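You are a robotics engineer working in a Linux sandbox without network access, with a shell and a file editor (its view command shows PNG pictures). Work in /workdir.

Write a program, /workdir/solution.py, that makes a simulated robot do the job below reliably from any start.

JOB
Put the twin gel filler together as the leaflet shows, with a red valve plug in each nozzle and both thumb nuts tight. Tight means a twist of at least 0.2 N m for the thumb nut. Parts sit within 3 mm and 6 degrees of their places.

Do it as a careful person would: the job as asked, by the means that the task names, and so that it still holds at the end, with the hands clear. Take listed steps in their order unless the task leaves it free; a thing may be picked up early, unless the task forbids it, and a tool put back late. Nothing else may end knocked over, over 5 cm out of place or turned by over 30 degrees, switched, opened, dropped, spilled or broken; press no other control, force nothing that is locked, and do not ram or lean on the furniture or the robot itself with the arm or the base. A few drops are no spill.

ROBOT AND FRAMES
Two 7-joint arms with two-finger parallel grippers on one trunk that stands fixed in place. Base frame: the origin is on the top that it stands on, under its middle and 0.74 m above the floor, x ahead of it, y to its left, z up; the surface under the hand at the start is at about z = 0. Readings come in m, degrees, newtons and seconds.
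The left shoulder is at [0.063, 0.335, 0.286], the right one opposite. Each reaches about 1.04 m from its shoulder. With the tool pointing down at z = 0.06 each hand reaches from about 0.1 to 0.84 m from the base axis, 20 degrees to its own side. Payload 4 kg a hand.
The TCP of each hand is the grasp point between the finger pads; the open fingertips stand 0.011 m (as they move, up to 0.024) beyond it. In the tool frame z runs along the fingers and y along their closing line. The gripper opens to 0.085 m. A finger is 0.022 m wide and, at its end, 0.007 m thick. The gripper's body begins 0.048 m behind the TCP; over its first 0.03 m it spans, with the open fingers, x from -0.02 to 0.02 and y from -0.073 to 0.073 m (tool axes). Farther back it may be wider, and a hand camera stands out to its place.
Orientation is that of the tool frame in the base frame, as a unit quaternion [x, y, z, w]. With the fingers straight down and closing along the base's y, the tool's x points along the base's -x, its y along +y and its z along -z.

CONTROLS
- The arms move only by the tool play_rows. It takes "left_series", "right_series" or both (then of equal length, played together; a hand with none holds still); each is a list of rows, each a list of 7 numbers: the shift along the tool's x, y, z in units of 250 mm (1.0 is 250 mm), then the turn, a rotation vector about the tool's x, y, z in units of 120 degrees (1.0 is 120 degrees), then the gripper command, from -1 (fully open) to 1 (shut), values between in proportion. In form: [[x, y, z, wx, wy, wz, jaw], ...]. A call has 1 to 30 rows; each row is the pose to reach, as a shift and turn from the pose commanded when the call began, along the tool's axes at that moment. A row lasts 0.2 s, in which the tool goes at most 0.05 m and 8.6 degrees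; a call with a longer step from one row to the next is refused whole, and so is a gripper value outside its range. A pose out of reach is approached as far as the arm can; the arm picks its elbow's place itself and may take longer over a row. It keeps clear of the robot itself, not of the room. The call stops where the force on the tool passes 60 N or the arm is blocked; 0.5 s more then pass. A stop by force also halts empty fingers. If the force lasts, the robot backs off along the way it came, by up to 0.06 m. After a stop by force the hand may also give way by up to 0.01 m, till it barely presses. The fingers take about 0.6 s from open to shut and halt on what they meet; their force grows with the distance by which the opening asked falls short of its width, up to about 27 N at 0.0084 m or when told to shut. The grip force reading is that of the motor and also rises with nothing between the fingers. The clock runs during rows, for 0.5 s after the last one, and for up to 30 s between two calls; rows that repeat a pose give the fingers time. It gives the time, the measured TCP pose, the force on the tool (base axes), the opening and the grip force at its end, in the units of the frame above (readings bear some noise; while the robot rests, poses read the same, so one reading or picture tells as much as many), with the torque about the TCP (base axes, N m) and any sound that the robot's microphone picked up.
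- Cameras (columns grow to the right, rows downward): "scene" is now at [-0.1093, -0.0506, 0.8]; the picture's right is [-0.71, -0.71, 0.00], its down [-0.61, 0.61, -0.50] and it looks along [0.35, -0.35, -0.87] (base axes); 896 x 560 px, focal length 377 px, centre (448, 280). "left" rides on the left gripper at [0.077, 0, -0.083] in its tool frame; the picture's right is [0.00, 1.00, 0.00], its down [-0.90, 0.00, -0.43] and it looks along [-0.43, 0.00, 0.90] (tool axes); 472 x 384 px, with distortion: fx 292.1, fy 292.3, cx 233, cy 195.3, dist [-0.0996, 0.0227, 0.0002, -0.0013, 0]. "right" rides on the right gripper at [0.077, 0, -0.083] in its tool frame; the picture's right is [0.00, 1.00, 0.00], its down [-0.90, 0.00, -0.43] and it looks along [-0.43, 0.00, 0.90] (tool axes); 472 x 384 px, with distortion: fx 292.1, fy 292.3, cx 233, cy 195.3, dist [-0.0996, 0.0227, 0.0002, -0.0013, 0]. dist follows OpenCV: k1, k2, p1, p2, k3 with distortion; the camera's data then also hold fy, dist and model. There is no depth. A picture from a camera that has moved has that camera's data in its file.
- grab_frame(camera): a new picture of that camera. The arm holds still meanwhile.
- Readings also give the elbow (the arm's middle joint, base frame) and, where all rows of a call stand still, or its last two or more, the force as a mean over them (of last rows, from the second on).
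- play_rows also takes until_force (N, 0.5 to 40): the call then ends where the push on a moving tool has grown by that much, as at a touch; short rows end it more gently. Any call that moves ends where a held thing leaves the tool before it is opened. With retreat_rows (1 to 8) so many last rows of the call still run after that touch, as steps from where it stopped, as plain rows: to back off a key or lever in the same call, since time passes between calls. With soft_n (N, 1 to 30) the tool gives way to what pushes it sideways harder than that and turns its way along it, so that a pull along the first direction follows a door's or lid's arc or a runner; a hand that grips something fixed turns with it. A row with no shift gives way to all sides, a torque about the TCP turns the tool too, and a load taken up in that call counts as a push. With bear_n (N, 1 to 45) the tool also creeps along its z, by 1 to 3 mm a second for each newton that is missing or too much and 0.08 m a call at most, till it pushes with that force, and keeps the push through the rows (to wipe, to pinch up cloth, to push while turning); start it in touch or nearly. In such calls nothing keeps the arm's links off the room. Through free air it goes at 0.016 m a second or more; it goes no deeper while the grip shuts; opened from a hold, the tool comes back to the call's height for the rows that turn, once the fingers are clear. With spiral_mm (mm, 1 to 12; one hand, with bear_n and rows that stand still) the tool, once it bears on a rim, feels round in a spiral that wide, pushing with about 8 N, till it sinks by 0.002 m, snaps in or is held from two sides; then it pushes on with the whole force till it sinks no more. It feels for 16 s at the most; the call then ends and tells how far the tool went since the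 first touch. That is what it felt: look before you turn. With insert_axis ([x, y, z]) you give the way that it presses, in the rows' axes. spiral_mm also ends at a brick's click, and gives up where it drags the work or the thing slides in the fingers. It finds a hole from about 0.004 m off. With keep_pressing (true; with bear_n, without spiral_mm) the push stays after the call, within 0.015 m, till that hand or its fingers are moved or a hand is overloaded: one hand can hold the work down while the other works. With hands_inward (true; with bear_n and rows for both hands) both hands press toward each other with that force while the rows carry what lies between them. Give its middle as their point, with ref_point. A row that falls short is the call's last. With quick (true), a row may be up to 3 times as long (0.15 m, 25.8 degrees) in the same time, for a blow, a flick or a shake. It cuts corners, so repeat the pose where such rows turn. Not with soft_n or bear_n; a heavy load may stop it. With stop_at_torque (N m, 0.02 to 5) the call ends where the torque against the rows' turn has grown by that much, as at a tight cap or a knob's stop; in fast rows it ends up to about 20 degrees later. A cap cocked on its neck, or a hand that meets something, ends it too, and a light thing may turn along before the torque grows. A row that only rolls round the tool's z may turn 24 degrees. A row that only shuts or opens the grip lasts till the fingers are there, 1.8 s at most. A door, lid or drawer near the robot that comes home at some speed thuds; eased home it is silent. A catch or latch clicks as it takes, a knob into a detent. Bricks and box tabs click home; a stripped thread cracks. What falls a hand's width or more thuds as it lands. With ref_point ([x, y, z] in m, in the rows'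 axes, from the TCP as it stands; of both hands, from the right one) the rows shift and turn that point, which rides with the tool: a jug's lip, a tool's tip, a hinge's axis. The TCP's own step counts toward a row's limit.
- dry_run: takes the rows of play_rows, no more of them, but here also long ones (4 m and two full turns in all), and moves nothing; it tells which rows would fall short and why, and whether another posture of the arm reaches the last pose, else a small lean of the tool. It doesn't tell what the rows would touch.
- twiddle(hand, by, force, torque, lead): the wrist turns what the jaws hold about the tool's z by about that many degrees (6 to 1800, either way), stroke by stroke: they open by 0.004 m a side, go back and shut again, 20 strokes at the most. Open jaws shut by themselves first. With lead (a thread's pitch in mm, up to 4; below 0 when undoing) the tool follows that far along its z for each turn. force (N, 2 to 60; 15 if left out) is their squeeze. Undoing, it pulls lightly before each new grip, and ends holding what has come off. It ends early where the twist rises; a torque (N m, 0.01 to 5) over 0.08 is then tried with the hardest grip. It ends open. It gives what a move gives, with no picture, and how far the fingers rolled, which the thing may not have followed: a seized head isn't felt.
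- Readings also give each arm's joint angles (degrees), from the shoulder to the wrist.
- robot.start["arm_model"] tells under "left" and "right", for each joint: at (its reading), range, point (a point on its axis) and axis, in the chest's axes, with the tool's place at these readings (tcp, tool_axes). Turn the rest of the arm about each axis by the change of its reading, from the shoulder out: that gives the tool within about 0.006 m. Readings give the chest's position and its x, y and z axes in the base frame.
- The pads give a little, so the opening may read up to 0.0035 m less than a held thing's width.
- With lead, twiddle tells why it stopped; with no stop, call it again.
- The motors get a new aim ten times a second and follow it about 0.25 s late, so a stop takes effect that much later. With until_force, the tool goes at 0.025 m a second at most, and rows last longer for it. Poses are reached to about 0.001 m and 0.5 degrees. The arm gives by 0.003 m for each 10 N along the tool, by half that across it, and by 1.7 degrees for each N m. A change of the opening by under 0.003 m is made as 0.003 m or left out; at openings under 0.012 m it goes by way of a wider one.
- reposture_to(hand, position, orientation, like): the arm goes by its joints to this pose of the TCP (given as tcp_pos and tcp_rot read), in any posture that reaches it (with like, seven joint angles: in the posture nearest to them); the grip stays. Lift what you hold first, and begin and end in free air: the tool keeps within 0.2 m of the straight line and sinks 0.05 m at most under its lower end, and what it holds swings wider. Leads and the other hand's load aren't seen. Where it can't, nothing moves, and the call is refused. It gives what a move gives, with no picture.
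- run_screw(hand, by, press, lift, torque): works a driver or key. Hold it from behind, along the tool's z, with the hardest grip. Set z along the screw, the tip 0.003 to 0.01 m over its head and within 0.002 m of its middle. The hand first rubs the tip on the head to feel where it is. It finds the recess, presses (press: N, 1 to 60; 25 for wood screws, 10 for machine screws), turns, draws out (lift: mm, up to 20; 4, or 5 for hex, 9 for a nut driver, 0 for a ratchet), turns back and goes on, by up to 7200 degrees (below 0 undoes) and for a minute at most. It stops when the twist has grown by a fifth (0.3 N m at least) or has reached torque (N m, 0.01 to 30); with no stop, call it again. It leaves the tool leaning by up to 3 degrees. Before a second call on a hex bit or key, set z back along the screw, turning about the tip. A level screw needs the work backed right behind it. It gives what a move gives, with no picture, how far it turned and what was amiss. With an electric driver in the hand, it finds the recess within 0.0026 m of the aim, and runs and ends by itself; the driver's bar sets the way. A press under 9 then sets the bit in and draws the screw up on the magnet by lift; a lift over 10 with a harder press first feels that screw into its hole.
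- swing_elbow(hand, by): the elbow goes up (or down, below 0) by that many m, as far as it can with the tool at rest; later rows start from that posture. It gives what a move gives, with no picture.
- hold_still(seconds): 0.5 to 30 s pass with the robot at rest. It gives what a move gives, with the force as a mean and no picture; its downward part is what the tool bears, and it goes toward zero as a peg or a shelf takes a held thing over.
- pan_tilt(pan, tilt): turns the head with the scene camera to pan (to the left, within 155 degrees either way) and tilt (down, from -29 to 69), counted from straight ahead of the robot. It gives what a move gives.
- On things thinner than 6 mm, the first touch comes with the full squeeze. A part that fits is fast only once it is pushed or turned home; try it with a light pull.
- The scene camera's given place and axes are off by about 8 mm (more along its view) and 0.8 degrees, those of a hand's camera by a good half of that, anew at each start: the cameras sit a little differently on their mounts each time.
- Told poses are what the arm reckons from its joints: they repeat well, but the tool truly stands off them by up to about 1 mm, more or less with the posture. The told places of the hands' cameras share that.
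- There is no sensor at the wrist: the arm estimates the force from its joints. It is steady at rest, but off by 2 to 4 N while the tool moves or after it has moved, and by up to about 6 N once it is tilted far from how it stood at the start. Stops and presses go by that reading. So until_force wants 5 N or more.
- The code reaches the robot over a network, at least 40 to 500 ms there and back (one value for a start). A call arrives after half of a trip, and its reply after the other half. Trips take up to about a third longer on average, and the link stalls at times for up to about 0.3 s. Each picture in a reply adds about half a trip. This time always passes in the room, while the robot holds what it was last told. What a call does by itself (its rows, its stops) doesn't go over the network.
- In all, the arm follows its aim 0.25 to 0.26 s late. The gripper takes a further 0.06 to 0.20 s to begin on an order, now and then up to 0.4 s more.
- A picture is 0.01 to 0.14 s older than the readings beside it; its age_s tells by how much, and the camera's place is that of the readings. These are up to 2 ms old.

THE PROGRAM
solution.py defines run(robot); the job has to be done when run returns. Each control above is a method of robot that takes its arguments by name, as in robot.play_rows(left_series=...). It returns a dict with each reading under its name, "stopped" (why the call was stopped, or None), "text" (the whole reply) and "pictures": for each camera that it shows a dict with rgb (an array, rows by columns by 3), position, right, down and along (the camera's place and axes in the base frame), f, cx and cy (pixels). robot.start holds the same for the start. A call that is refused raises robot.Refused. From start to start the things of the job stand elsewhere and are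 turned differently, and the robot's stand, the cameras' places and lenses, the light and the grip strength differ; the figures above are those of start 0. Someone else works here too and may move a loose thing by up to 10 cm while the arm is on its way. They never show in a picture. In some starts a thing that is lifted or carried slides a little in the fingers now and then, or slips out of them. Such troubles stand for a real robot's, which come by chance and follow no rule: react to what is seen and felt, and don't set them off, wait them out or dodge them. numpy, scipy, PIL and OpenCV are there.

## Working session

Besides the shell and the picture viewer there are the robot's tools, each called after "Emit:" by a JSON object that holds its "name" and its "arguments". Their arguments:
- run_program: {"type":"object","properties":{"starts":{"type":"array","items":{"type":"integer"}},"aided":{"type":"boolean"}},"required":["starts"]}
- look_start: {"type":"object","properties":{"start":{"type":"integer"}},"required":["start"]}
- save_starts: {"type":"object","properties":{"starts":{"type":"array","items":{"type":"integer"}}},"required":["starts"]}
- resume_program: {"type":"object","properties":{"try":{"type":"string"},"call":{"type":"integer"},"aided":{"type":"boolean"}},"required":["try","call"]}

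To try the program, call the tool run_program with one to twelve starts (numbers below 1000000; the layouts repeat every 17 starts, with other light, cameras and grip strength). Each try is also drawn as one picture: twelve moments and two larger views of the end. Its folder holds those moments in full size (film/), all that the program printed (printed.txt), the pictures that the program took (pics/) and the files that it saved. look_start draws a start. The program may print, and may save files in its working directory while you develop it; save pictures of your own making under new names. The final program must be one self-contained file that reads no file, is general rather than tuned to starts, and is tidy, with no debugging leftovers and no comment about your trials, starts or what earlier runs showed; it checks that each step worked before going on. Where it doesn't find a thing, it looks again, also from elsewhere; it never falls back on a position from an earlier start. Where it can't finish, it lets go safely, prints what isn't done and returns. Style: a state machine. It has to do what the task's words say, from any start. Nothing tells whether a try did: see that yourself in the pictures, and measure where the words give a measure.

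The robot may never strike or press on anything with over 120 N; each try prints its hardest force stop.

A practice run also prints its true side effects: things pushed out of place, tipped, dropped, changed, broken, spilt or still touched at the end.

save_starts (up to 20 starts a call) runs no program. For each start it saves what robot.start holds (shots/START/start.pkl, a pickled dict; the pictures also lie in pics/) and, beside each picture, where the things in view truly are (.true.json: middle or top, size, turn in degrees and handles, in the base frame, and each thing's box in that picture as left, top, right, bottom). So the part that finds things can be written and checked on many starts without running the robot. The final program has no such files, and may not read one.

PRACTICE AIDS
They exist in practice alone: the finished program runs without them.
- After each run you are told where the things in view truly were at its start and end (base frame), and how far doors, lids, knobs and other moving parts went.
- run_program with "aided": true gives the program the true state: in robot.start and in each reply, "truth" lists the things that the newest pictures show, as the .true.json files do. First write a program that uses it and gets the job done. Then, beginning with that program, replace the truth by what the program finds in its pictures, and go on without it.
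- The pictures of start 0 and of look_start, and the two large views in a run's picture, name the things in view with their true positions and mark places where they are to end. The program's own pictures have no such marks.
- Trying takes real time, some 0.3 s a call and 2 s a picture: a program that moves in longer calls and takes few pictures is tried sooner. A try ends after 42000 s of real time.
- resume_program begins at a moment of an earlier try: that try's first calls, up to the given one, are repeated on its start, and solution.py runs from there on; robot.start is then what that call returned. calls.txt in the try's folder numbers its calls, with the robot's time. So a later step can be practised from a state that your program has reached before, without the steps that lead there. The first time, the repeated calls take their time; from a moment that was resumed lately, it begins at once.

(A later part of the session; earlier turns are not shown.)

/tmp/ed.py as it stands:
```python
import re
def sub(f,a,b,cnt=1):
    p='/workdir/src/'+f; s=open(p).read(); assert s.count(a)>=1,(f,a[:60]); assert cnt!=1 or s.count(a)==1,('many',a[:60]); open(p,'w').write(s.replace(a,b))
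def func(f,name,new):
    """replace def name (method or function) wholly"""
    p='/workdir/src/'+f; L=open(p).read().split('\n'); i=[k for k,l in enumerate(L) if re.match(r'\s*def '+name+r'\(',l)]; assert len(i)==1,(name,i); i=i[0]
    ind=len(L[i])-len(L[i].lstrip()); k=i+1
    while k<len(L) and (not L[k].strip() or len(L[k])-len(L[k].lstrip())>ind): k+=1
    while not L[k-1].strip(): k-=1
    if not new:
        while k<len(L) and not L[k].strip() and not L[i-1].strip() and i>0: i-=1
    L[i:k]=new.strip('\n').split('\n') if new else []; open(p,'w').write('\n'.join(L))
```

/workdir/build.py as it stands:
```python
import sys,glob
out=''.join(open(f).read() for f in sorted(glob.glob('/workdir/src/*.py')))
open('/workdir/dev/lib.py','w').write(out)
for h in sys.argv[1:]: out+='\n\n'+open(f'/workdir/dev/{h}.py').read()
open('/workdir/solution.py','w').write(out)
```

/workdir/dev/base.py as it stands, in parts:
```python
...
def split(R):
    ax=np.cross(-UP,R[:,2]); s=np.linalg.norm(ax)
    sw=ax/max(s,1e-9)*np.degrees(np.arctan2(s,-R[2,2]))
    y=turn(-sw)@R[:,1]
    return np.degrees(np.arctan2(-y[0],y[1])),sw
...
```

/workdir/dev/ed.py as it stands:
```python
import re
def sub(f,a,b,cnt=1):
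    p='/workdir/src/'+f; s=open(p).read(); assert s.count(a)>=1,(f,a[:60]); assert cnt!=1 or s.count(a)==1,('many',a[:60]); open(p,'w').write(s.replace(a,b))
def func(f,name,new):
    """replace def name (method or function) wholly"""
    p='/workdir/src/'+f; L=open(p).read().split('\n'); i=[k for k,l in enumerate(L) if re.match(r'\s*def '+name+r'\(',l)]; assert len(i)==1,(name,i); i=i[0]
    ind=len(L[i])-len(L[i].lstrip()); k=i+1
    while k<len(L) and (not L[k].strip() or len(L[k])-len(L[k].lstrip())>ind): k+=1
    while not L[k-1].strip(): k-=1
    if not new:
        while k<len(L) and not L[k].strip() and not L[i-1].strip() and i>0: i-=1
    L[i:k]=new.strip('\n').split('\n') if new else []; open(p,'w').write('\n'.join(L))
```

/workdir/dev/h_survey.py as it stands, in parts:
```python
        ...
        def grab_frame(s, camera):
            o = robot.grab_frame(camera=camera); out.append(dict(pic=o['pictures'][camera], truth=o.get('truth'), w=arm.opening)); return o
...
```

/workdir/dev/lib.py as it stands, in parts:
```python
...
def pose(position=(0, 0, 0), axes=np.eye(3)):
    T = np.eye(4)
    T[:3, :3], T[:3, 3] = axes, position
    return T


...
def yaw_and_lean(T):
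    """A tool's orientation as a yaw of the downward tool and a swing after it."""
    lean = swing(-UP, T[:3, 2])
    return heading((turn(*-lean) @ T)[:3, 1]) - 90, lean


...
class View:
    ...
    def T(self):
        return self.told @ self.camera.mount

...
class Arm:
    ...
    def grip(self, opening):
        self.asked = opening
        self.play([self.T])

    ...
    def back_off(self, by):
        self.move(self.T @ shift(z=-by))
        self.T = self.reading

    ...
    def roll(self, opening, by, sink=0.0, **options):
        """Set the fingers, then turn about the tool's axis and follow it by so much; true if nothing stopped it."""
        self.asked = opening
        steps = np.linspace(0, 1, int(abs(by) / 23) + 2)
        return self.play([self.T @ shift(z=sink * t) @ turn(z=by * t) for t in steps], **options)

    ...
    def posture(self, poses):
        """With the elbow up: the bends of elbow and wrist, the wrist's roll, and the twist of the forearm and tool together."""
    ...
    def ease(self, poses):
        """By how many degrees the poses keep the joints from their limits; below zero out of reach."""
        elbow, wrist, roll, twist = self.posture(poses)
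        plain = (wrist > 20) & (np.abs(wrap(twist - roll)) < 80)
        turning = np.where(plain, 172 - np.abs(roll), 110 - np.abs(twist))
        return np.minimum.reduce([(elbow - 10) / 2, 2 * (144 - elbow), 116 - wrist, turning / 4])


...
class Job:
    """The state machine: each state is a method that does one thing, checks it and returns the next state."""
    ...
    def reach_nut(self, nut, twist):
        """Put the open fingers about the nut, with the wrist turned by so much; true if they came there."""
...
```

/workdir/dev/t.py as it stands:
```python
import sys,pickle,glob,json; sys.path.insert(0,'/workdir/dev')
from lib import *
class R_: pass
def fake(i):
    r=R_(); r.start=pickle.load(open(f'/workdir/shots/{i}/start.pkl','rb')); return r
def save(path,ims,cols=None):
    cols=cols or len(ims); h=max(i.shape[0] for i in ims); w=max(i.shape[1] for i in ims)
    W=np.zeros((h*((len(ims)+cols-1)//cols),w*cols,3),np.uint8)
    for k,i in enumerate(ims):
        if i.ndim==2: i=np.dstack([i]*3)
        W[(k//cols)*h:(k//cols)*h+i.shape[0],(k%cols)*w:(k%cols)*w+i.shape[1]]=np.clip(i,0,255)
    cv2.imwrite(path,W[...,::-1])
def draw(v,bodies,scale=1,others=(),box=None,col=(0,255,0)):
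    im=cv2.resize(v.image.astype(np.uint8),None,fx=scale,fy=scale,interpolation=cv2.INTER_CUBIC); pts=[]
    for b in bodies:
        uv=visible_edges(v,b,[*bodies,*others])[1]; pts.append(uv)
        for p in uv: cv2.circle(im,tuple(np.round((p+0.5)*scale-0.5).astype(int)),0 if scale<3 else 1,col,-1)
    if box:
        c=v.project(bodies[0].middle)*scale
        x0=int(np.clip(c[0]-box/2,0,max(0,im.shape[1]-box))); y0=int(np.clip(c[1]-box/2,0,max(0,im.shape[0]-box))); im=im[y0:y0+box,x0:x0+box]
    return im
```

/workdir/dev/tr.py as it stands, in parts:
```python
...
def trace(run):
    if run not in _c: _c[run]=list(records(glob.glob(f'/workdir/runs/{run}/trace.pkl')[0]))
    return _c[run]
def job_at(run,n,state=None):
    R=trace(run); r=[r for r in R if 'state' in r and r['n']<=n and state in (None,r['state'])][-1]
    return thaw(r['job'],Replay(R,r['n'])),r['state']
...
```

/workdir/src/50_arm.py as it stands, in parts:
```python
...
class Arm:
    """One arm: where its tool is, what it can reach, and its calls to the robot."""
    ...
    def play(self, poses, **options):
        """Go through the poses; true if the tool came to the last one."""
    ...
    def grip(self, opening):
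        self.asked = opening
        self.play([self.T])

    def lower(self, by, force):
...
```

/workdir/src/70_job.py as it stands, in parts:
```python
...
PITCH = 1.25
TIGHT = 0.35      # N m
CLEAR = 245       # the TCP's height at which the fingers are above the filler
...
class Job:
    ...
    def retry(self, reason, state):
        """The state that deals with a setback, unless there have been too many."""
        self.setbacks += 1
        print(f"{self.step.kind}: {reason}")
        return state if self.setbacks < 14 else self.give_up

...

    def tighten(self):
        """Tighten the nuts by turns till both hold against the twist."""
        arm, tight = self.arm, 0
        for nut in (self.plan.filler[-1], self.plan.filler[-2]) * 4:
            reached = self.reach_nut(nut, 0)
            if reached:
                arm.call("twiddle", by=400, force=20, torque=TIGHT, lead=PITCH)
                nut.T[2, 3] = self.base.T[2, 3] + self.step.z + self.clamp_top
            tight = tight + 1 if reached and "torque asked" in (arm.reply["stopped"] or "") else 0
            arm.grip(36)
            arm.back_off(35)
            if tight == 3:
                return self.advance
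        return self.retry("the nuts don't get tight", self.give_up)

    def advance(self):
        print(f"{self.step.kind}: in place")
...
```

```bash
cd /workdir/dev && cat > n1.py <<'E'
from tr import *
for run,a in (('020_start0',495),('020_start4',0),('020_start1',430),('020_start14',505),('020_start16',0),('020_start3',0),('020_start6',0)):
    R=trace(run); print(run)
    for r in R:
        if r.get('call')=='twiddle':
            o=r['reply']; s=r['args']['hand']
            print(' ',r['n'],o['time'],o['stopped'],'|',{k:v for k,v in o.items() if k in('fingers rolled','strokes','sound') or 'allow' in k and k.startswith(s)},o[s+'_joint angles'][4:],o[s+'_torque'], round(o[s+'_tcp_pos'][2]*1000,1))
print([r for r in trace('020_start0') if r.get('call')=='twiddle'][0]['reply']['text'])
E
python3 n1.py; cat ../runs/020_start0/printed.txt | tail -30
```

```text
020_start0
  500 871.8 None | {'fingers rolled': 400.0, 'strokes': 7} [-23.7, 57.1, -145.1] [0.32, 0.14, 0.08] 187.5
  507 932.7 None | {'fingers rolled': 400.0, 'strokes': 6} [-1.1, 62.3, 19.6] [0.02, 0.05, 0.06] 188.1
  514 981.7 None | {'fingers rolled': 400.0, 'strokes': 5} [-23.0, 57.7, -135.4] [0.46, -0.09, 0.08] 187.1
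  521 1023.5 the twist at the wrist rose to the torque asked for | {'fingers rolled': 207.0, 'strokes': 4} [-14.5, 63.8, -27.0] [0.12, -0.08, 0.04] 186.9
  528 1071.5 None | {'fingers rolled': 400.0, 'strokes': 5} [-23.3, 58.1, -135.2] [0.15, 0.17, 0.06] 188.2
  535 1118.2 None | {'fingers rolled': 400.0, 'strokes': 5} [-29.9, 67.9, -135.7] [0.19, -0.13, -0.07] 187.1
  543 1185.4 None | {'fingers rolled': 400.0, 'strokes': 7} [-22.0, 57.0, -135.2] [0.22, 0.06, -0.01] 187.9
  550 1232.5 None | {'fingers rolled': 400.0, 'strokes': 4} [-13.9, 62.9, -29.2] [-0.03, -0.1, 0.03] 187.4
020_start4
  496 821.8 the twist at the wrist rose to the torque asked for | {'fingers rolled': 214.0, 'strokes': 3} [-51.1, 81.9, -122.1] [-0.01, 0.09, -0.14] 188.6
  504 862.6 the twist at the wrist rose to the torque asked for | {'fingers rolled': 210.0, 'strokes': 4} [-25.7, 66.4, -17.2] [0.2, 0.05, 0.01] 187.7
  511 885.8 the twist at the wrist rose to the torque asked for | {'fingers rolled': 49.0, 'strokes': 2} [-17.7, 55.3, -40.4] [0.29, -0.06, -0.1] 188.0
020_start1
  435 861.1 None | {'fingers rolled': 400.0, 'strokes': 5} [-40.8, 69.3, -175.0] [-0.21, 0.28, 0.16] 187.4
020_start14
  510 916.8 None | {'fingers rolled': 400.0, 'strokes': 3} [-42.3, 71.0, -173.9] [-0.09, -0.1, 0.02] 189.0
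020_start16
  457 962.8 the twist at the wrist rose to the torque asked for | {'fingers rolled': 289.0, 'strokes': 9} [-37.2, 65.2, -88.1] [0.49, 0.36, -0.2] 188.5
  464 986.5 the twist at the wrist rose to the torque asked for | {'fingers rolled': 1.0, 'strokes': 2} [-24.0, 67.2, 15.4] [0.34, -0.03, 0.09] 187.7
  471 1008.5 the twist at the wrist rose to the torque asked for | {'fingers rolled': 2.0, 'strokes': 2} [-15.0, 54.8, 5.4] [0.02, -0.21, 0.0] 187.4
020_start3
  462 742.8 the twist at the wrist rose to the torque asked for | {'fingers rolled': 168.0, 'strokes': 3} [-40.6, 68.0, -78.4] [0.0, -0.35, -0.1] 187.0
  469 770.3 the twist at the wrist rose to the torque asked for | {'fingers rolled': 156.0, 'strokes': 3} [-39.9, 71.5, -67.1] [0.11, -0.08, -0.11] 188.6
  476 791.5 the twist at the wrist rose to the torque asked for | {'fingers rolled': 1.0, 'strokes': 2} [-15.3, 53.7, 12.0] [0.07, 0.01, -0.02] 187.8
020_start6
  529 918.2 the twist at the wrist rose to the torque asked for | {'fingers rolled': 235.0, 'strokes': 4} [-24.8, 58.1, -30.5] [0.03, -0.23, 0.04] 187.7
  536 955.6 the twist at the wrist rose to the torque asked for | {'fingers rolled': 211.0, 'strokes': 4} [-24.4, 66.7, -17.4] [0.17, 0.11, 0.03] 187.4
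  543 977.2 the twist at the wrist rose to the torque asked for | {'fingers rolled': 22.0, 'strokes': 2} [-13.9, 54.8, -12.9] [0.28, 0.11, 0.04] 188.5
time: 871.8
left_tcp_pos: [0.2626, 0.3343, 0.3798]
left_tcp_rot: [-0.309, 0.951, -0.001, 0.0]
left_contact_force: [0.1, 0.0, 1.1]
left_mean force: [0.05, 0.18, 1.02]
left_torque: [-0.06, 0.04, 0.02]
left_gripper_width: 0.0851
left_grasp_force: 0.1
left_joint angles: [12.2, -16.0, 9.3, 106.0, 2.5, 89.7, 140.7]
left_elbow: [-0.051, 0.3597, 0.691]
right_tcp_pos: [0.4423, -0.2934, 0.1875]
right_tcp_rot: [-0.129, 0.992, -0.003, 0.005]
right_contact_force: [0.6, -1.0, -2.1]
right_mean force: [0.29, -0.86, -2.83]
right_torque: [0.32, 0.14, 0.08]
right_gripper_width: 0.0391
right_grasp_force: 0.1
right_joint angles: [46.3, 24.3, 55.8, 110.3, -23.7, 57.1, -145.1]
right_elbow: [0.1889, -0.207, 0.6669]
chest position: [-0.0001, 0.0002, 0.2857]
chest axes: [[1.0, 0.0, 0.0], [0.0, 1.0, 0.0], [0.0, 0.0, 1.0]]
head pan, tilt: [-45.0, 60.2]
fingers rolled: 400.0
strokes: 7
pan: in place
nozzle plate: in place
nozzle: in place
nozzle: in place
plug: in place
plug: in place
barrel: in place
barrel: in place
piston: it slipped out of the fingers
piston: it isn't where it was
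piston: it isn't where it was
piston: it isn't where it was
piston: in place
piston: in place
clamp plate: in place
nut: in place
nut: the nuts don't get tight
Not done: nut, bar
```

```bash
cd /workdir/dev && python3 tr.py 020_start0 | tail -4; python3 tr.py 020_start0 420 560 | cut -c1-220; python3 - <<'E'
from tr import *
R=trace('020_start0')
r=[r for r in R if r.get('call')=='grab_frame'][-1]
print([t for t in r['reply']['truth'] if 'nut' in t['name']])
E
ls ../runs/020_start0
```

```text
 piston: 300 choose, 300 pick, 308 carry, 310 line_up, 313 insert, 315 release, 318 press, 326 advance, 
 clamp plate: 327 choose, 327 pick, 335 carry, 337 line_up, 340 insert, 344 release, 347 gauge, 354 advance, 
 nut: 355 choose, 355 pick, 363 carry, 365 line_up, 368 insert, 370 release, 373 run_down, 417 run_down, 424 advance, 
 nut: 425 choose, 425 pick, 434 carry, 436 line_up, 439 insert, 441 release, 444 run_down, 488 run_down, 495 tighten, 552 give_up, 553 end, 
  420 677.7 play  [-80.8   0.1 203.6] w13.7 F[-0.2  0.8 -1.4]  
  421 679.4 play {'until_force': 7} [-80.2  -0.7 188.4] w13.7 F[ 1.2 -1.1 -0.6] stopped in row 1 (right hand): the force on t 
  422 680.2 play  [-80.4  -0.6 188.4] w13.7 F[ 1.5 -0.9  2.2]  
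  423 look [-80.4   0.4 188. ] mb nut[-79.3  -1.4 158. ]t0 mb nut[413.5  60.1  -2. ]t0
  424 681.2 play  [-80.6  -0.3 211.2] w14.1 F[ 0.3 -0.6 -1.9]  
== 424 advance nut 
  425 682.0 play  [-81.   -0.3 237.4] w14.1 F[ 0.1 -1.  -1.7]  
== 425 choose nut 
== 425 pick nut lean 0 at [ 163.6 -101.9    6. ] tilt 0 final True
  426 683.1 play  [-79.9  -0.5 237.2] w42.0 F[-0.6 -0.4 -2.3]  
  427 688.4 play  [390.2  58.4 238.8] w42.0 F[-1.1  0.8 -2.5]  
  428 690.2 play  [413.4  61.1  88.4] w42.0 F[ 0.1 -0.6  0.2]  
  429 look [412.7  61.5  88.6] mb nut[-79.3  -1.4 158. ]t0 mb nut[413.5  60.1  -2. ]t0
  430 691.4 play  [412.4  60.4  38.3] w42.0 F[-1.3 -0.6 -1.3]  
  431 692.7 play {'until_force': 9} [413.1  60.8  20.1] w42.0 F[ 0.8 -1.3 -2. ]  
  432 693.9 play  [413.1  60.4  20.3] w25.3 F[ 0.3 -0.4 -1.6]  
  433 look [412.6  61.6  20.2] mb nut[-79.3  -1.4 158. ]t0 mb nut[413.5  60.1  -2. ]t0
  434 695.8 play  [413.   60.3  60. ] w25.3 F[-1.6  0.8 -3.5]  
== 434 carry nut load off [ 0.3  0.1 -0.5] [ 0.  0. -0.]
  435 699.5 play  [ 80.1  -1.7 220.5] w25.3 F[ 0.1 -0.1 -1.9]  
  436 look [ 79.9  -0.8 220.6] mb nut[-79.3  -1.4 158. ]t0 mb nut[ 79.8  -2.1 197. ]t1
== 436 line_up nut load off [ 1.4  0.1 -3.8] [ 0.2 -0.1  0. ]
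  437 701.2 play  [ 80.3  -2.7 206. ] w25.3 F[-0.1  0.6 -1.1]  
  438 look [ 80.1  -1.9 205.7] mb nut[-79.   -1.5 158. ]t0 mb nut[ 80.8  -2.9 182. ]t0
  439 702.9 play  [ 80.2  -2.4 203.8] w25.3 F[-0.7  0.4 -3. ]  
== 439 insert nut load off [ 1.4  0.1 -3.8] [ 0.2 -0.1  0. ]
  440 704.5 play {'until_force': 7} [ 80.4  -1.1 188.4] w25.3 F[ 0.6  2.4 -3.1] stopped in row 1 (right hand): the force on t 
  441 705.3 play  [ 80.4  -1.1 188.4] w25.3 F[1.3 3.3 0.8]  
== 441 release nut load off [ 1.4  0.1 -3.8] [ 0.2 -0.1  0. ]
  442 707.3 play  [ 80.4  -1.1 188.4] w33.6 F[ 0.2 -0.2 -2.7]  
  443 708.3 play  [ 79.5  -1.9 232.4] w33.6 F[-0.8 -0.9 -2.5]  
  444 look [ 79.2  -1.  232.1] mb nut[-79.1  -1.1 158. ]t0 mb nut[ 80.8  -1.3 165. ]t0
== 444 run_down nut 
  445 709.7 play  [ 79.5  -2.  232. ] w13.7 F[-0.8 -0.8 -2.4]  
  446 710.5 play  [ 80.4   0.8 211.2] w13.7 F[-0.  -0.6 -2.4]  
  447 711.3 play  [ 81.    0.1 200.6] w13.7 F[-0.  -0.7 -2.5]  
  448 712.5 play {'until_force': 7} [ 80.6   0.3 195.7] w13.7 F[ 0.1 -0.   0.4] stopped in row 1 (right hand): the force on t 
  449 713.4 play  [ 80.5   0.4 195.7] w13.7 F[0.7 0.6 4.5]  
  450 look [ 80.3   1.2 195.3] mb nut[-79.1  -1.1 158. ]t0 mb nut[ 80.8  -1.3 165. ]t0
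  451 714.3 play  [ 80.5  -0.2 218.4] w13.7 F[ 0.5  0.8 -1.5]  
  452 715.5 play  [ 80.5  -0.1 218.2] w33.6 F[ 0.7  0.4 -1.4]  
  453 719.0 play  [ 81.    1.1 221.5] w33.6 F[-0.3 -0.7 -2.2]  
  454 719.8 play  [ 80.    0.5 205.2] w33.6 F[-0.7 -0.4 -1.4]  
  455 721.1 play {'until_force': 9} [ 79.9   0.1 187.4] w33.6 F[-1.3 -1.1 -1.1]  
  456 724.3 play {'stop_at_torque': 0.5} [ 81.5  -0.6 187.5] w26.0 F[4.1 0.6 1.7]  
  457 726.6 play {'stop_at_torque': 0.5} [ 80.5  -1.8 187.1] w26.0 F[ 1.6 -4.5 -0.5]  
  458 729.9 play  [ 79.1  -0.1 187.2] w35.9 F[ 0.1  0.1 -2.5]  
  459 732.0 play  [ 79.1   0.4 186.3] w35.9 F[-1.   0.8 -2. ]  
  460 735.1 play {'stop_at_torque': 0.5} [ 81.5  -0.2 185.8] w25.3 F[ 2.5  0.6 -0.9]  
  461 737.2 play {'stop_at_torque': 0.5} [ 80.3  -2.  185.6] w25.3 F[ 1.8 -2.3 -2.2]  
  462 740.1 play  [ 79.2   0.4 185.9] w36.5 F[ 0.4 -0.6 -1.1]  
  463 742.2 play  [ 79.   -0.2 185.4] w36.5 F[-0.8  0.1 -3.8]  
  464 745.0 play {'stop_at_torque': 0.5} [ 80.3  -0.4 184.8] w25.6 F[ 0.5 -3.9 -3. ]  
  465 746.9 play {'stop_at_torque': 0.5} [ 80.2  -0.6 184.7] w25.6 F[ 2.5 -1.7 -0.6]  
  466 749.9 play  [ 79.6   0.5 185.1] w35.9 F[ 1.1 -0.4 -1.5]  
  467 752.0 play  [ 79.4  -0.1 185.4] w35.9 F[-1.8 -1.  -1.6]  
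  468 754.9 play {'stop_at_torque': 0.5} [ 80.5  -0.4 184. ] w25.3 F[ 1.9 -1.5 -1.6]  
  469 756.8 play {'stop_at_torque': 0.5} [ 80.3  -0.6 184. ] w25.3 F[ 2.3 -2.8 -0.6]  
  470 759.7 play  [ 79.1   1.1 184.2] w36.5 F[ 0.5  0.5 -2.7]  
  471 761.8 play  [ 79.5  -0.6 184.3] w36.5 F[-0.4  0.6 -2.2]  
  472 764.8 play {'stop_at_torque': 0.5} [ 80.9  -0.1 183. ] w25.6 F[ 0.4  1.9 -1.7]  
  473 766.7 play {'stop_at_torque': 0.5} [ 80.6  -0.7 183.1] w25.6 F[ 2.3  0.9 -3.3]  
  474 769.6 play  [ 79.6   0.8 183.5] w35.9 F[-0.1 -0.1 -1.8]  
  475 772.3 play  [ 80.2   1.  182.9] w35.9 F[ 0.2  0.4 -1.5]  
  476 775.1 play {'stop_at_torque': 0.5} [ 80.5  -0.1 182. ] w25.6 F[-1.6 -2.8 -2. ]  
  477 777.1 play {'stop_at_torque': 0.5} [ 80.8  -0.4 182.6] w25.3 F[-1.6 -1.4 -1.4]  
  478 780.0 play  [ 80.5   1.3 182.4] w36.5 F[ 0.9  0.2 -2.1]  
  479 781.9 play  [ 79.6   0.2 182.7] w36.5 F[ 0.7  0.3 -3. ]  
  480 784.7 play {'stop_at_torque': 0.5} [ 80.1  -0.3 181. ] w25.6 F[-0.8 -2.  -1.9]  
  481 787.4 play {'stop_at_torque': 0.5} [ 80.5  -0.1 181.4] w25.6 F[ 1.7  1.8 -1.6]  
  482 790.3 play  [ 79.3   0.4 181.6] w35.5 F[ 0.1 -0.1 -1.6]  
  483 792.3 play  [ 79.3   0.1 181.2] w35.5 F[-1.6  0.2 -1.6]  
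  484 795.4 play {'stop_at_torque': 0.5} [ 80.5  -0.1 179.7] w25.6 F[ 0.8  0.6 -1.2]  
  485 797.3 play {'stop_at_torque': 0.5} [ 80.5  -0.2 180.2] w25.3 F[ 0.9  5.2 -1.6]  
  486 798.9 play  [ 80.8  -0.3 180.3] w36.5 F[ 0.1 -0.8 -2.4]  
  487 799.7 play  [ 80.8  -0.3 180.2] w36.5 F[ 0.2 -0.8 -2.4]  
  488 800.5 play  [ 79.7   0.6 215.5] w36.5 F[-0.6  0.4 -1.7]  
== 488 run_down nut 
  489 801.8 play  [ 79.7   0.8 215.5] w14.4 F[-0.4  0.5 -1.6]  
  490 803.4 play  [ 80.5  -0.3 213.4] w14.4 F[-0.7 -0.3 -1.6]  
  491 804.3 play  [ 80.3   0.6 203.1] w14.4 F[-0.5 -0.4 -1.8]  
  492 805.9 play {'until_force': 7} [ 79.8   0.8 188.7] w14.4 F[-0.1 -0.1 -0.4] stopped in row 1 (right hand): the force on t 
  493 806.7 play  [ 79.8   0.6 188.7] w14.4 F[ 0.6 -0.1  4. ]  
  494 look [ 79.8   1.3 188.4] mb nut[-79.1  -1.1 158. ]t0 mb nut[ 80.8  -1.3 158. ]t0
  495 807.8 play  [ 80.5   0.9 211.6] w14.4 F[-0.4  1.1 -2.2]  
== 495 tighten nut 
  496 808.8 play  [ 80.3   0.9 211.3] w33.6 F[-0.5  1.2 -2. ]  
  497 812.2 play  [ 80.    0.6 215.1] w33.6 F[-0.6  0.5 -2. ]  
  498 813.0 play  [ 80.2   0.3 197.3] w33.3 F[-0.4  0.6 -0.8]  
  499 814.4 play {'until_force': 9} [ 80.6   0.  179.7] w33.6 F[ 0.1  0.4 -1.6]  
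  500 871.8 twid {'by': 400, 'force': 20, 'torque': 0.3, 'lead': 1.2} [ 80.3  -1.2 179.5] w39.1 F[-1.1  0.3 -2.1]  
  501 873.1 play  [ 80.3  -1.2 179.5] w35.9 F[-1.2  0.2 -2.1]  
  502 873.9 play  [ 81.2  -1.1 214.5] w35.9 F[ 0.2  0.9 -2.6]  
  503 875.2 play  [ 81.2  -1.  214.2] w33.3 F[-0.2  1.1 -2.3]  
  504 880.6 play  [-81.1  -0.5 213.5] w33.3 F[-1.6  1.5 -1.1]  
  505 881.5 play  [-80.2  -0.7 198.2] w33.3 F[-0.4  0.1 -1.4]  
  506 882.8 play {'until_force': 9} [-80.3  -0.4 180. ] w33.3 F[-2.4 -0.4 -1.8]  
  507 932.7 twid {'by': 400, 'force': 20, 'torque': 0.3, 'lead': 1.2} [-79.9  -1.4 180.1] w38.8 F[-0.3 -0.4 -2.6]  
  508 934.1 play  [-80.   -1.3 180.1] w35.9 F[-0.3 -0.6 -2.7]  
  509 934.9 play  [-79.7  -0.8 215.3] w35.9 F[-1.3  0.4 -3.3]  
  510 935.7 play  [-79.6  -1.3 215.3] w32.9 F[-0.8  0.9 -2.4]  
  511 937.9 play  [ 80.3   0.2 214.4] w32.9 F[-1.8 -0.1 -1.4]  
  512 938.7 play  [ 80.4   0.4 197.3] w32.9 F[-0.  -1.3 -1.8]  
  513 940.1 play {'until_force': 9} [ 80.3   0.3 179.2] w32.9 F[-1.3 -0.7 -3. ]  
  514 981.7 twid {'by': 400, 'force': 20, 'torque': 0.3, 'lead': 1.2} [ 80.8  -0.8 179.1] w38.4 F[-1.5  1.2 -2.8]  
  515 983.0 play  [ 80.8  -0.8 179.1] w35.5 F[-1.5  1.1 -2.7]  
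  516 983.8 play  [ 80.6  -0.3 214.1] w35.5 F[ 0.4 -0.3 -1.1]  
  517 985.1 play  [ 80.7  -0.2 214. ] w32.5 F[ 0.2 -0.6 -1.7]  
  518 990.4 play  [-80.5  -1.9 214.3] w32.5 F[ 0.1  1.1 -0.5]  
  519 991.3 play  [-80.3  -0.6 196.8] w32.5 F[-1.   0.8 -1.4]  
  520 992.6 play {'until_force': 9} [-79.4  -0.6 178.6] w32.5 F[-0.2 -0.5 -3.2]  
  521 1023.5 twid {'by': 400, 'force': 20, 'torque': 0.3, 'lead': 1.2} [-79.9  -0.4 178.9] w38.8 F[ 0.   1.3 -1.7] the twist at the wrist rose to the torque ask 
  522 1024.9 play  [-79.9  -0.4 178.9] w35.9 F[-0.1  1.1 -1.7]  
  523 1025.7 play  [-79.8  -0.1 214.1] w35.9 F[-0.8  1.1 -1.3]  
  524 1027.0 play  [-79.9  -0.1 214.2] w32.9 F[-0.8  1.  -1.3]  
  525 1029.8 play  [ 80.3   1.  214.7] w32.9 F[-1.3  0.3 -3. ]  
  526 1030.6 play  [ 80.7   0.4 197.4] w32.9 F[-0.9  0.8 -2.5]  
  527 1032.0 play {'until_force': 9} [ 79.8   0.  179.4] w32.9 F[ 0.6  0.3 -2.4]  
  528 1071.5 twid {'by': 400, 'force': 20, 'torque': 0.3, 'lead': 1.2} [ 80.6  -0.8 180.2] w38.4 F[-0.9 -0.5 -2.4]  
  529 1072.8 play  [ 80.6  -0.8 180.2] w35.5 F[-1.  -0.4 -2.5]  
  530 1073.6 play  [ 80.8  -0.8 215.3] w35.5 F[ 0.   0.3 -3.3]  
  531 1074.9 play  [ 80.5  -0.8 214.9] w32.5 F[-0.1  0.1 -3.3]  
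  532 1080.2 play  [-80.1  -0.8 213.9] w32.5 F[-0.4  1.4 -1.7]  
  533 1081.0 play  [-80.7  -1.5 197.5] w32.5 F[-0.6 -0.6 -1.4]  
  534 1082.3 play {'until_force': 9} [-80.3  -1.8 179.3] w32.5 F[-0.1  0.4 -1.9]  
  535 1118.2 twid {'by': 400, 'force': 20, 'torque': 0.3, 'lead': 1.2} [-79.5  -0.1 179.1] w38.8 F[-0.1  1.1 -3.3]  
  536 1119.5 play  [-79.4  -0.1 179.1] w35.9 F[-0.1  1.1 -3.4]  
  537 1120.4 play  [-79.3   0.4 214.7] w35.9 F[-1.   0.1 -2.6]  
  538 1121.2 play  [-79.3   0.8 213.5] w32.9 F[-1.1  0.4 -3. ]  
  539 1126.2 play  [ 65.1   0.2 244.4] w32.9 F[-0.2 -0.1 -1.7]  
  540 1127.6 play  [ 80.3   0.2 213.3] w32.9 F[-2.1 -0.3 -2.2]  
  541 1128.5 play  [ 80.1   0.8 197.5] w32.9 F[-0.8  0.6 -1.4]  
  542 1129.8 play {'until_force': 9} [ 79.8   0.6 179.3] w32.9 F[-1.5 -1.1 -0.5]  
  543 1185.4 twid {'by': 400, 'force': 20, 'torque': 0.3, 'lead': 1.2} [ 80.5  -0.7 179.9] w38.4 F[-0.4 -0.1 -1.7]  
  544 1186.7 play  [ 80.5  -0.7 179.9] w35.5 F[-0.4 -0.1 -1.7]  
  545 1187.5 play  [ 80.3   0.4 215.8] w35.5 F[-1.6  1.4 -2.7]  
  546 1188.8 play  [ 80.2   0.4 215.5] w32.5 F[-1.3  1.5 -2.6]  
  547 1193.8 play  [-80.2  -1.8 214.6] w32.5 F[-0.4  0.6 -1.3]  
  548 1194.7 play  [-80.   -0.3 196.8] w32.5 F[ 0.5 -0.8 -1.7]  
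  549 1196.0 play {'until_force': 9} [-80.1  -1.2 178.1] w32.5 F[-1.4 -1.  -0.6]  
  550 1232.5 twid {'by': 400, 'force': 20, 'torque': 0.3, 'lead': 1.2} [-78.4  -0.1 179.4] w38.8 F[ 0.9 -0.4 -2.3]  
  551 1233.8 play  [-78.4  -0.1 179.3] w35.9 F[ 1.  -0.3 -2.4]  
  552 1234.6 play  [-78.3  -0.  215. ] w35.9 F[-0.4  1.9 -3. ]  
== 552 give_up nut 
  553 1235.8 play  [-78.7  -0.1 317.1] w35.9 F[ 0.3 -0.4 -2. ]  
== 553 end nut 
[{'name': 'thumb nut', 'centre': [0.555, -0.406, 0.166], 'size': [0.026, 0.026, 0.012], 'yaw': 1.0, 'tilt': 0, 'foot_top_z': [0.16, 0.172]}, {'name': 'thumb nut', 'centre': [0.442, -0.293, 0.166], 'size': [0.026, 0.026, 0.012], 'yaw': 54.0, 'tilt': 0, 'foot_top_z': [0.16, 0.172]}]
calls.txt
film
film.png
pics
printed.txt
solution.py
trace.pkl
```

```bash
cd /workdir/dev && cat > h_x.py <<'E'
def _nuts(job):
    o = job.robot.grab_frame(camera=job.arm.side)
    return [(t['yaw'], t['centre'][2]) for t in o['truth'] if 'nut' in t['name']]
def _x(self):
    arm = self.arm
    for nut in (self.plan.filler[-1], self.plan.filler[-2]):
        self.reach_nut(nut, 130)
        print('open', arm.torque, arm.joints[-1], _nuts(self))
        arm.grip(0)
        print('shut', arm.torque, arm.opening, arm.reply['right_grasp_force'], _nuts(self))
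        for k in range(14):
            arm.roll(0, 20)
            print(k, 'q7', arm.joints[-1], 'T', arm.torque[2], 'w', arm.opening, _nuts(self), arm.reply.get('sound') or '')
        arm.grip(36); print('open', arm.torque)
        arm.back_off(35)
    return None
Job.tighten = _x
E
echo '[["020_start0",495]]' > resume.json; cd .. && python3 build.py h_spy h_x
```

```text
(no output)
```

Emit:
{"name": "resume_program", "arguments": {"try": "020_start0", "call": 495, "aided": true}}

```text
start 0: the program ran to its end; ended at 875 s after 76 calls; force stops 0; side effects: none; picture: runs/021_start0/film.png
truly, at the start (base frame, m): drip pan middle [0.528, -0.55, 0.015], turned -45.0 degrees; nozzle plate middle [0.679, -0.516, 0.022], turned 135.0 degrees; nozzle middle [0.272, 0.008, 0.021], turned -81.0 degrees; valve plug middle [0.521, -0.181, 0.018], turned -66.0 degrees; barrel middle [0.43, -0.477, 0.028], turned -175.0 degrees; piston middle [0.347, -0.341, 0.055], turned -149.0 degrees; nozzle middle [0.32, -0.15, 0.029], turned 130.0 degrees; valve plug middle [0.233, -0.146, 0.018], turned -56.0 degrees; barrel middle [0.448, -0.119, 0.036], turned -4.0 degrees; piston middle [0.21, -0.217, 0.055], turned 29.0 degrees; clamp plate middle [0.738, -0.457, 0.022], turned 135.0 degrees; push bar middle [0.436, -0.029, 0.015], turned -45.0 degrees; thumb nut middle [0.4, -0.064, 0.014], turned -48.0 degrees; thumb nut middle [0.163, -0.101, 0.006], turned -61.0 degrees; leaflet middle [0.252, -0.57, 0.133], turned 146.0 degrees; filler base middle [0.499, -0.35, 0.092], turned 135.0 degrees
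truly, at the end (base frame, m): drip pan middle [0.499, -0.35, 0.028], turned -45.0 degrees; nozzle plate middle [0.498, -0.35, 0.084], turned 135.0 degrees; nozzle middle [0.521, -0.372, 0.082], turned -119.0 degrees; valve plug middle [0.522, -0.372, 0.101], turned -90.0 degrees; barrel middle [0.476, -0.327, 0.124], turned 179.0 degrees; piston middle [0.521, -0.372, 0.15], turned -150.0 degrees; nozzle middle [0.476, -0.327, 0.082], turned 146.0 degrees; barrel middle [0.521, -0.372, 0.124], turned -20.0 degrees; piston middle [0.476, -0.327, 0.15], turned 25.0 degrees; clamp plate middle [0.499, -0.351, 0.156], turned 135.0 degrees; push bar middle [0.436, -0.029, 0.015], turned -45.0 degrees; thumb nut middle [0.555, -0.406, 0.166], turned -25.0 degrees; filler base middle [0.499, -0.35, 0.092], turned 135.0 degrees; filler board middle [0.531, -0.318, 0.018], turned 135.0 degrees; leaflet middle [0.252, -0.57, 0.133], turned 146.0 degrees
open [0.21 0.09 0.15] 143.2 [(1.0, 0.166), (54.0, 0.166)]
shut [ 0.14 -0.1   0.04] 25.6 27.2 [(1.0, 0.166), (54.0, 0.166)]
0 q7 131.5 T 0.04 w 25.6 [(1.0, 0.166), (35.0, 0.166)] 
1 q7 120.4 T 0.13 w 25.3 [(1.0, 0.166), (17.0, 0.166)] 
2 q7 110.7 T 0.01 w 25.3 [(1.0, 0.166), (-2.0, 0.166)] 
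3 q7 101.3 T 0.12 w 25.3 [(1.0, 0.166), (-22.0, 0.166)] 
4 q7 90.1 T 0.0 w 25.3 [(1.0, 0.166), (-41.0, 0.166)] 
5 q7 73.4 T 0.13 w 25.3 [(1.0, 0.166), (-61.0, 0.166)] 
6 q7 56.7 T 0.2 w 25.3 [(1.0, 0.166), (-80.0, 0.166)] 
7 q7 39.9 T 0.39 w 25.3 [(1.0, 0.166), (-98.0, 0.166)] 
8 q7 22.6 T 0.41 w 25.3 [(1.0, 0.166), (-116.0, 0.166)] 
9 q7 4.7 T 0.2 w 25.6 [(1.0, 0.166), (-132.0, 0.166)] 
10 q7 -14.5 T 0.13 w 25.3 [(1.0, 0.166), (-132.0, 0.166)] 
11 q7 -34.1 T 0.31 w 26.0 [(1.0, 0.166), (-133.0, 0.166)] 
12 q7 -53.7 T 0.32 w 25.6 [(1.0, 0.166), (-134.0, 0.166)] 
13 q7 -74.5 T 0.09 w 25.3 [(1.0, 0.166), (-134.0, 0.166)] 
open [0.11 0.17 0.08]
open [0.19 0.03 0.12] 148.9 [(1.0, 0.166), (-134.0, 0.166)]
shut [0.24 0.18 0.06] 26.0 26.4 [(1.0, 0.166), (-134.0, 0.166)]
0 q7 136.8 T 0.43 w 25.3 [(-4.0, 0.166), (-134.0, 0.166)] 
1 q7 124.9 T 0.4 w 25.6 [(-20.0, 0.166), (-134.0, 0.166)] 
2 q7 111.6 T 0.03 w 25.6 [(-21.0, 0.166), (-134.0, 0.166)] 
3 q7 95.9 T 0.37 w 26.0 [(-22.0, 0.166), (-134.0, 0.166)] 
4 q7 78.2 T 0.43 w 25.3 [(-22.0, 0.166), (-134.0, 0.166)] 
5 q7 59.7 T 0.1 w 25.6 [(-23.0, 0.166), (-134.0, 0.166)] 
6 q7 41.1 T 0.32 w 26.0 [(-23.0, 0.166), (-134.0, 0.166)] 
7 q7 22.4 T 0.22 w 25.3 [(-24.0, 0.166), (-134.0, 0.166)] 
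8 q7 3.3 T 0.16 w 25.6 [(-24.0, 0.166), (-134.0, 0.166)] 
9 q7 -15.4 T 0.34 w 26.0 [(-24.0, 0.166), (-134.0, 0.166)] 
10 q7 -35.4 T 0.22 w 25.3 [(-24.0, 0.166), (-134.0, 0.166)] 
11 q7 -55.2 T 0.21 w 26.0 [(-24.0, 0.166), (-134.0, 0.166)] 
12 q7 -75.0 T 0.23 w 26.0 [(-25.0, 0.166), (-134.0, 0.166)] 
13 q7 -95.0 T 0.27 w 25.3 [(-25.0, 0.166), (-134.0, 0.166)] 
open [0.17 0.09 0.09]
Not done: nut, bar
```

```bash
cd /workdir/dev && python3 - <<'E'
from tr import *
R=trace('020_start1')
j,_=job_at('020_start1',430)
for r in R:
    if 'reply' in r and 428<=r['n']<=450 and r['call']!='grab_frame':
        o=r['reply']; T=pose(1000*np.array(o['right_tcp_pos']),Rotation.from_quat(o['right_tcp_rot']).as_matrix())
        print(r['n'],o['time'],r['call'],len(r['args'].get('right_series',[])),T[:3,3],round(yaw_and_lean(T)[0]),o['right_joint angles'],np.array(j.arm.posture(T)).ravel(),j.arm.ease(T),o['stopped'], [l for l in o['text'].split('\n') if 'short' in l or 'allow' in l])
print(R[0]['start']['arm_model']['right'])
E
```

```text
428 817.5 play_rows 1 [ 441.9 -292.7  196.7] 75 [58.2, 38.0, 83.0, 109.1, -40.1, 70.8, -66.8] [ 107.3   55.2 -112.  -111.6] [15.] None ["right joints allow a turn about the tool's z of: [140.0, -290.0]"]
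430 819.1 play_rows 1 [ 441.8 -292.4  219.8] 75 [59.9, 36.2, 85.2, 106.9, -37.5, 73.4, -68.8] [ 105.    59.2 -112.1 -111.8] [15.] None ["right joints allow a turn about the tool's z of: [130.0, -280.0]"]
431 820.4 play_rows 1 [ 441.8 -292.4  219.6] 75 [59.8, 36.2, 85.1, 106.9, -37.6, 73.5, -68.8] [ 105.    59.2 -112.1 -111.7] [15.] None ["right joints allow a turn about the tool's z of: [130.0, -280.0]"]
432 824.1 play_rows 14 [ 441.9 -293.   223. ] -175 [46.0, 20.4, 54.2, 106.2, -18.6, 62.8, 20.6] [104.7  59.7  -0.9  -0.9] [42.8] None ["right joints allow a turn about the tool's z of: [250.0, -170.0]"]
433 825.2 play_rows 1 [ 442.2 -292.3  205.8] -175 [44.8, 22.0, 53.1, 107.9, -20.2, 60.2, 21.8] [106.4  56.7  -1.1  -1.2] [42.7] None ["right joints allow a turn about the tool's z of: [250.0, -170.0]"]
434 826.8 play_rows 1 [ 441.7 -291.6  187.7] -175 [43.6, 23.5, 51.8, 109.7, -21.9, 57.2, 23.2] [108.3  53.4  -1.4  -1.4] [42.7] None ["right joints allow a turn about the tool's z of: [250.0, -170.0]"]
435 861.1 twiddle 0 [ 442.6 -292.   187.4] -34 [57.2, 38.1, 81.3, 110.0, -40.8, 69.3, -175.0] [108.1  53.5 139.9 139.7] [8.] None []
436 862.7 play_rows 1 [ 442.6 -292.   187.4] -34 [57.2, 38.2, 81.3, 110.0, -40.8, 69.3, -175.0] [108.1  53.5 139.9 139.7] [8.] None ["right joints allow a turn about the tool's z of: [30.0, -360.0]"]
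437 863.7 play_rows 1 [ 442.8 -291.2  222.5] -34 [60.1, 38.1, 87.9, 106.4, -39.6, 75.9, -175.3] [104.5  59.7 139.7 139.5] [8.1] None ["right joints allow a turn about the tool's z of: [30.0, -360.0]"]
438 865.3 play_rows 1 [ 442.8 -291.4  222.1] -34 [59.9, 38.2, 87.7, 106.4, -39.6, 76.0, -175.3] [104.5  59.8 139.8 139.6] [8.1] None ["right joints allow a turn about the tool's z of: [30.0, -360.0]"]
439 867.5 play_rows 24 [ 462.7 -312.7  252.2] -62 [45.8, 70.6, 123.8, 99.3, -61.8, 117.5, -175.6] [ 97.7  66.3 114.3 114.5] [14.4] None ['right hand out of reach, approached as far as the arm can: row 6 (row 6: joint 6, 7 at its end (1 is at the shoulder); short by 0.003 m and 3.0 degrees)', "right joints allow a turn about the tool's z of: [0.0, -360.0]"]
440 869.0 play_rows 20 [ 462.1 -314.   253. ] -63 [45.5, 70.1, 123.7, 99.6, -61.8, 117.5, -175.5] [ 98.   66.1 114.7 114.3] [14.3] None ['right hand out of reach, approached as far as the arm can: row 3 (row 3: joint 6, 7 at its end (1 is at the shoulder); short by 0.008 m and 8.0 degrees)', "right joints allow a turn about the tool's z of: [0.0, -360.0]"]
441 870.0 play_rows 18 [ 461.5 -315.   252. ] -63 [45.5, 70.2, 123.6, 99.8, -61.8, 117.4, -175.3] [ 98.2  65.9 114.8 114.5] [14.3] None ['right hand out of reach, approached as far as the arm can: row 1 (row 1: joint 6, 7 at its end (1 is at the shoulder); short by 0.008 m and 8.0 degrees)', "right joints allow a turn about the tool's z of: [0.0, -360.0]"]
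442 871.6 play_rows 1 [ 461.5 -314.9  252. ] -63 [45.8, 70.3, 123.9, 100.2, -61.9, 117.1, -175.2] [ 98.7  65.2 114.5 114.4] [14.4] None ["right joints allow a turn about the tool's z of: [0.0, -360.0]"]
443 872.7 play_rows 1 [ 460.5 -316.5  263.7] -63 [45.6, 69.0, 124.4, 99.0, -60.9, 117.6, -175.4] [ 97.5  67.2 114.8 114.6] [14.3] None ['right hand out of reach, approached as far as the arm can: row 1 (row 1: joint 6, 7 at its end (1 is at the shoulder); short by 0.024 m and 0.0 degrees)', "right joints allow a turn about the tool's z of: [0.0, -360.0]"]
444 873.8 play_rows 1 [ 460.4 -316.6  263.3] -63 [45.6, 69.0, 124.4, 99.0, -60.9, 117.6, -175.4] [ 97.5  67.1 114.8 114.7] [14.3] None ["right joints allow a turn about the tool's z of: [0.0, -360.0]"]
445 874.9 play_rows 17 [ 459.8 -316.9  263.3] -63 [45.6, 69.0, 124.4, 99.2, -60.8, 117.5, -175.2] [ 97.6  67.1 114.8 114.7] [14.3] None ['right hand out of reach, approached as far as the arm can: row 1 (row 1: joint 6, 7 at its end (1 is at the shoulder); short by 0.002 m and 7.0 degrees)', "right joints allow a turn about the tool's z of: [0.0, -360.0]"]
446 876.0 play_rows 17 [ 458.8 -317.3  261.8] -63 [45.6, 69.1, 124.5, 99.5, -60.8, 117.5, -175.5] [ 97.9  67.  114.4 114.3] [14.4] None ['right hand out of reach, approached as far as the arm can: row 1 (row 1: joint 6, 7 at its end (1 is at the shoulder); short by 0.002 m and 7.0 degrees)', "right joints allow a turn about the tool's z of: [0.0, -360.0]"]
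447 877.0 play_rows 16 [ 458.1 -318.2  262.4] -63 [45.5, 69.0, 124.5, 99.6, -60.6, 117.4, -175.3] [ 97.9  67.1 114.5 114.5] [14.4] None ['right hand out of reach, approached as far as the arm can: row 1 (row 1: joint 6, 7 at its end (1 is at the shoulder); short by 0.002 m and 8.0 degrees)', "right joints allow a turn about the tool's z of: [0.0, -360.0]"]
448 878.6 play_rows 1 [ 458.1 -318.1  262. ] -64 [45.5, 69.1, 124.5, 99.6, -60.7, 117.5, -175.7] [ 98.   66.9 114.1 113.9] [14.5] None ["right joints allow a turn about the tool's z of: [0.0, -360.0]"]
449 879.7 play_rows 1 [ 456.5 -319.6  272.8] -63 [45.7, 67.9, 125.3, 98.9, -59.9, 117.6, -175.3] [ 97.4  68.2 114.5 114.6] [14.4] None ['right hand out of reach, approached as far as the arm can: row 1 (row 1: joint 6, 7 at its end (1 is at the shoulder); short by 0.024 m and 0.0 degrees)', "right joints allow a turn about the tool's z of: [0.0, -360.0]"]
450 881.3 play_rows 1 [ 456.5 -319.6  272.7] -63 [45.7, 67.9, 125.3, 98.9, -59.9, 117.6, -175.3] [ 97.4  68.1 114.5 114.6] [14.4] None ["right joints allow a turn about the tool's z of: [0.0, -360.0]"]
{'at': [-5.57, 5.46, 28.92, 93.05, -2.68, 82.27, -145.22], 'range': [[-175.0, 175.0], [-126.0, 126.0], [-175.0, 175.0], [2.0, 145.0], [-175.0, 175.0], [-117.0, 117.0], [-175.0, 175.0]], 'point': [[0.06, -0.33, -0.1283], [0.0595, -0.3353, 0.0], [0.0788, -0.3436, 0.2095], [0.1023, -0.3403, 0.4186], [0.2756, -0.4527, 0.39], [0.3619, -0.5124, 0.3756], [0.3618, -0.5121, 0.2081]], 'axis': [[0.0, 0.0, 1.0], [0.0971, 0.9953, 0.0], [-0.0946, 0.0092, -0.9955], [0.5641, 0.8244, -0.046], [-0.8141, 0.5646, 0.136], [0.5699, 0.8217, 0.0003], [0.001, -0.0011, 1.0]], 'slides': [False, False, False, False, False, False, False], 'tcp': [0.3617, -0.5119, 0.0661], 'tool_axes': [[-1.0, -0.0006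, 0.001], [-0.0006, 1.0, 0.0011], [-0.001, 0.0011, -1.0]]}
```

```bash
cd /workdir/dev; python3 - <<'E'
from tr import *
for k in (0,1,3,4,6,11,14,16):
    R=trace(f'020_start{k}'); st=None; out=[]; mx=0
    for r in R:
        if 'state' in r: st=r['state']
        if 'reply' in r and r['call']!='grab_frame':
            o=r['reply']
            s=[l for l in o['text'].split('\n') if 'out of reach' in l or 'short by' in l]
            if s and st not in('tighten','give_up'): print(k,r['n'],st,o['right_joint angles'],s[0][:200])
            mx=max(mx,o['right_grasp_force'])
    print(k,'max grip',mx)
E
```

```text
0 max grip 27.7
1 max grip 27.5
3 max grip 38.5
4 max grip 32.5
6 max grip 31.6
11 max grip 29.3
14 max grip 24.6
16 max grip 32.6
```

```bash
cd /workdir/dev && for k in 11 0 4 6 14 16 3 1; do echo "#### $k"; cat ../runs/020_start$k/printed.txt | grep -v "in place$" | uniq -c; done; python3 tr.py 020_start11
```

```text
#### 11
      1 nozzle: it slipped out of the fingers
     13 nozzle: it isn't where it was
      1 Not done: nozzle, plug, plug, barrel, barrel, piston, piston, clamp plate, nut, nut, bar
#### 0
      1 piston: it slipped out of the fingers
      3 piston: it isn't where it was
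      1 nut: the nuts don't get tight
      1 Not done: nut, bar
#### 4
      1 nozzle: it can't be put in place as it is held
      1 nozzle: put down to be taken anew
      1 nozzle: it can't be put in place as it is held
      1 nozzle: put down to be taken anew
      1 barrel: it isn't where it was
      1 The filler is put together.
#### 6
      1 nozzle: the grasp missed
      1 nozzle: it has swung in the fingers
      2 nozzle: it didn't stay as it was put
      1 nozzle: set down for a better grasp
      1 plug: set down for a better grasp
      1 bar: it stopped 11 mm short
      1 The filler is put together.
#### 14
      1 plug: the grasp missed
      2 plug: set down for a better grasp
      1 nut: set down for a better grasp
      1 nut: the nuts don't get tight
      1 Not done: nut, bar
#### 16
      1 nozzle: it can't be put in place as it is held
      1 nozzle: put down to be taken anew
      1 The filler is put together.
#### 3
      1 nozzle: it can't be put in place as it is held
      1 nozzle: put down to be taken anew
      1 The filler is put together.
#### 1
      1 nut: the nuts don't get tight
      1 Not done: nut, bar

 pan: 0 find_bench, 2 survey, 20 choose, 20 pick, 28 carry, 30 line_up, 33 insert, 35 release, 38 advance, 
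 nozzle plate: 39 choose, 39 pick, 47 carry, 49 line_up, 52 insert, 56 release, 59 advance, 
 nozzle: 60 choose, 60 pick, 68 carry, 70 line_up, 73 insert, 75 release, 78 advance, 
 nozzle: 79 choose, 79 pick, 87 carry, 88 search, 95 choose, 95 pick, 99 search, 107 choose, 107 pick, 111 search, 119 choose, 119 pick, 123 search, 131 choose, 131 pick, 135 search, 143 choose, 143 pick, 147 search, 155 choose, 155 pick, 159 search, 167 choose, 167 pick, 171 search, 179 choose, 179 pick, 183 search, 191 choose, 191 pick, 195 search, 203 choose, 203 pick, 207 search, 215 choose, 215 pick, 219 search, 227 choose, 227 pick, 231 search, 239 choose, 239 pick, 243 give_up, 244 end, 
```

```bash
cd /workdir/dev && python3 tr.py 020_start14 | tail -2; python3 tr.py 020_start3 | tail -3;  python3 tr.py 020_start0 | tail -2; python3 - <<'E'
from ed import *
func('70_job.py','tighten','''
    def tighten(self):
        """Tighten the nuts by turns, till three times running a nut has held against the twist."""
        arm, held = self.arm, 0
        for nut in (self.plan.filler[-1], self.plan.filler[-2]) * 5:
            gripped = self.reach_nut(nut, 135) and arm.grip(0) and arm.holds(NUT_WIDTH)
            holds = gripped and not arm.roll(0, 220, stop_at_torque=TIGHT) and "torque" in arm.reply["stopped"]
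            if holds:
                arm.roll(0, 50)
            held = held + 1 if holds else 0
            arm.grip(36)
            arm.back_off(35)
            if held == 3:
                return self.advance
        return self.retry("the nuts don't get tight", self.give_up)
''')
sub('70_job.py','TIGHT = 0.35      # N m','NUT_WIDTH = 25.5\nTIGHT = 0.22      # N m')
sub('50_arm.py','''        self.asked = opening
        self.play([self.T])
''','''        self.asked = opening
        return self.play([self.T])
''')
E
cat > h_x.py <<'E'
def _nuts(job):
    o = job.robot.grab_frame(camera=job.arm.side)
    return [t['yaw'] for t in o['truth'] if 'nut' in t['name']]
_roll = Arm.roll
def _r(self, opening, by, sink=0.0, **o):
    if 'stop_at_torque' in o: o['stop_at_torque'] = TIGHT
    q = self.joints[-1]
    r = _roll(self, opening, by, sink, **o)
    if not opening:
        t = self.robot.grab_frame(camera=self.side)['truth']
        print(f'roll {by:.0f} q7 {q}->{self.joints[-1]} T {self.torque[2]} w {self.opening:.1f}', [t['yaw'] for t in t if 'nut' in t['name']], self.reply['stopped'])
    return r
Arm.roll = _r
E

```

```text
 nut: 342 choose, 342 search, 349 choose, 349 pick, 358 carry, 360 line_up, 363 insert, 365 release, 368 run_down, 409 run_down, 416 advance, 
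 nut: 417 choose, 417 pick, 425 carry, 427 line_up, 430 insert, 432 release, 436 choose, 436 pick, 444 carry, 446 line_up, 449 insert, 451 release, 454 run_down, 498 run_down, 505 tighten, 554 give_up, 555 end, 
 nut: 387 choose, 387 pick, 396 carry, 398 line_up, 401 insert, 403 release, 406 run_down, 450 run_down, 457 tighten, 478 advance, 
 bar: 479 choose, 479 pick, 487 carry, 489 line_up, 492 insert, 494 release, 497 press, 504 advance, 
 end: 504 finish, 505 end, 
 nut: 355 choose, 355 pick, 363 carry, 365 line_up, 368 insert, 370 release, 373 run_down, 417 run_down, 424 advance, 
 nut: 425 choose, 425 pick, 434 carry, 436 line_up, 439 insert, 441 release, 444 run_down, 488 run_down, 495 tighten, 552 give_up, 553 end, 
```

```bash
cd /workdir && echo '[["020_start14",454]]' > dev/resume.json && python3 build.py h_spy h_x
```

```text
(no output)
```

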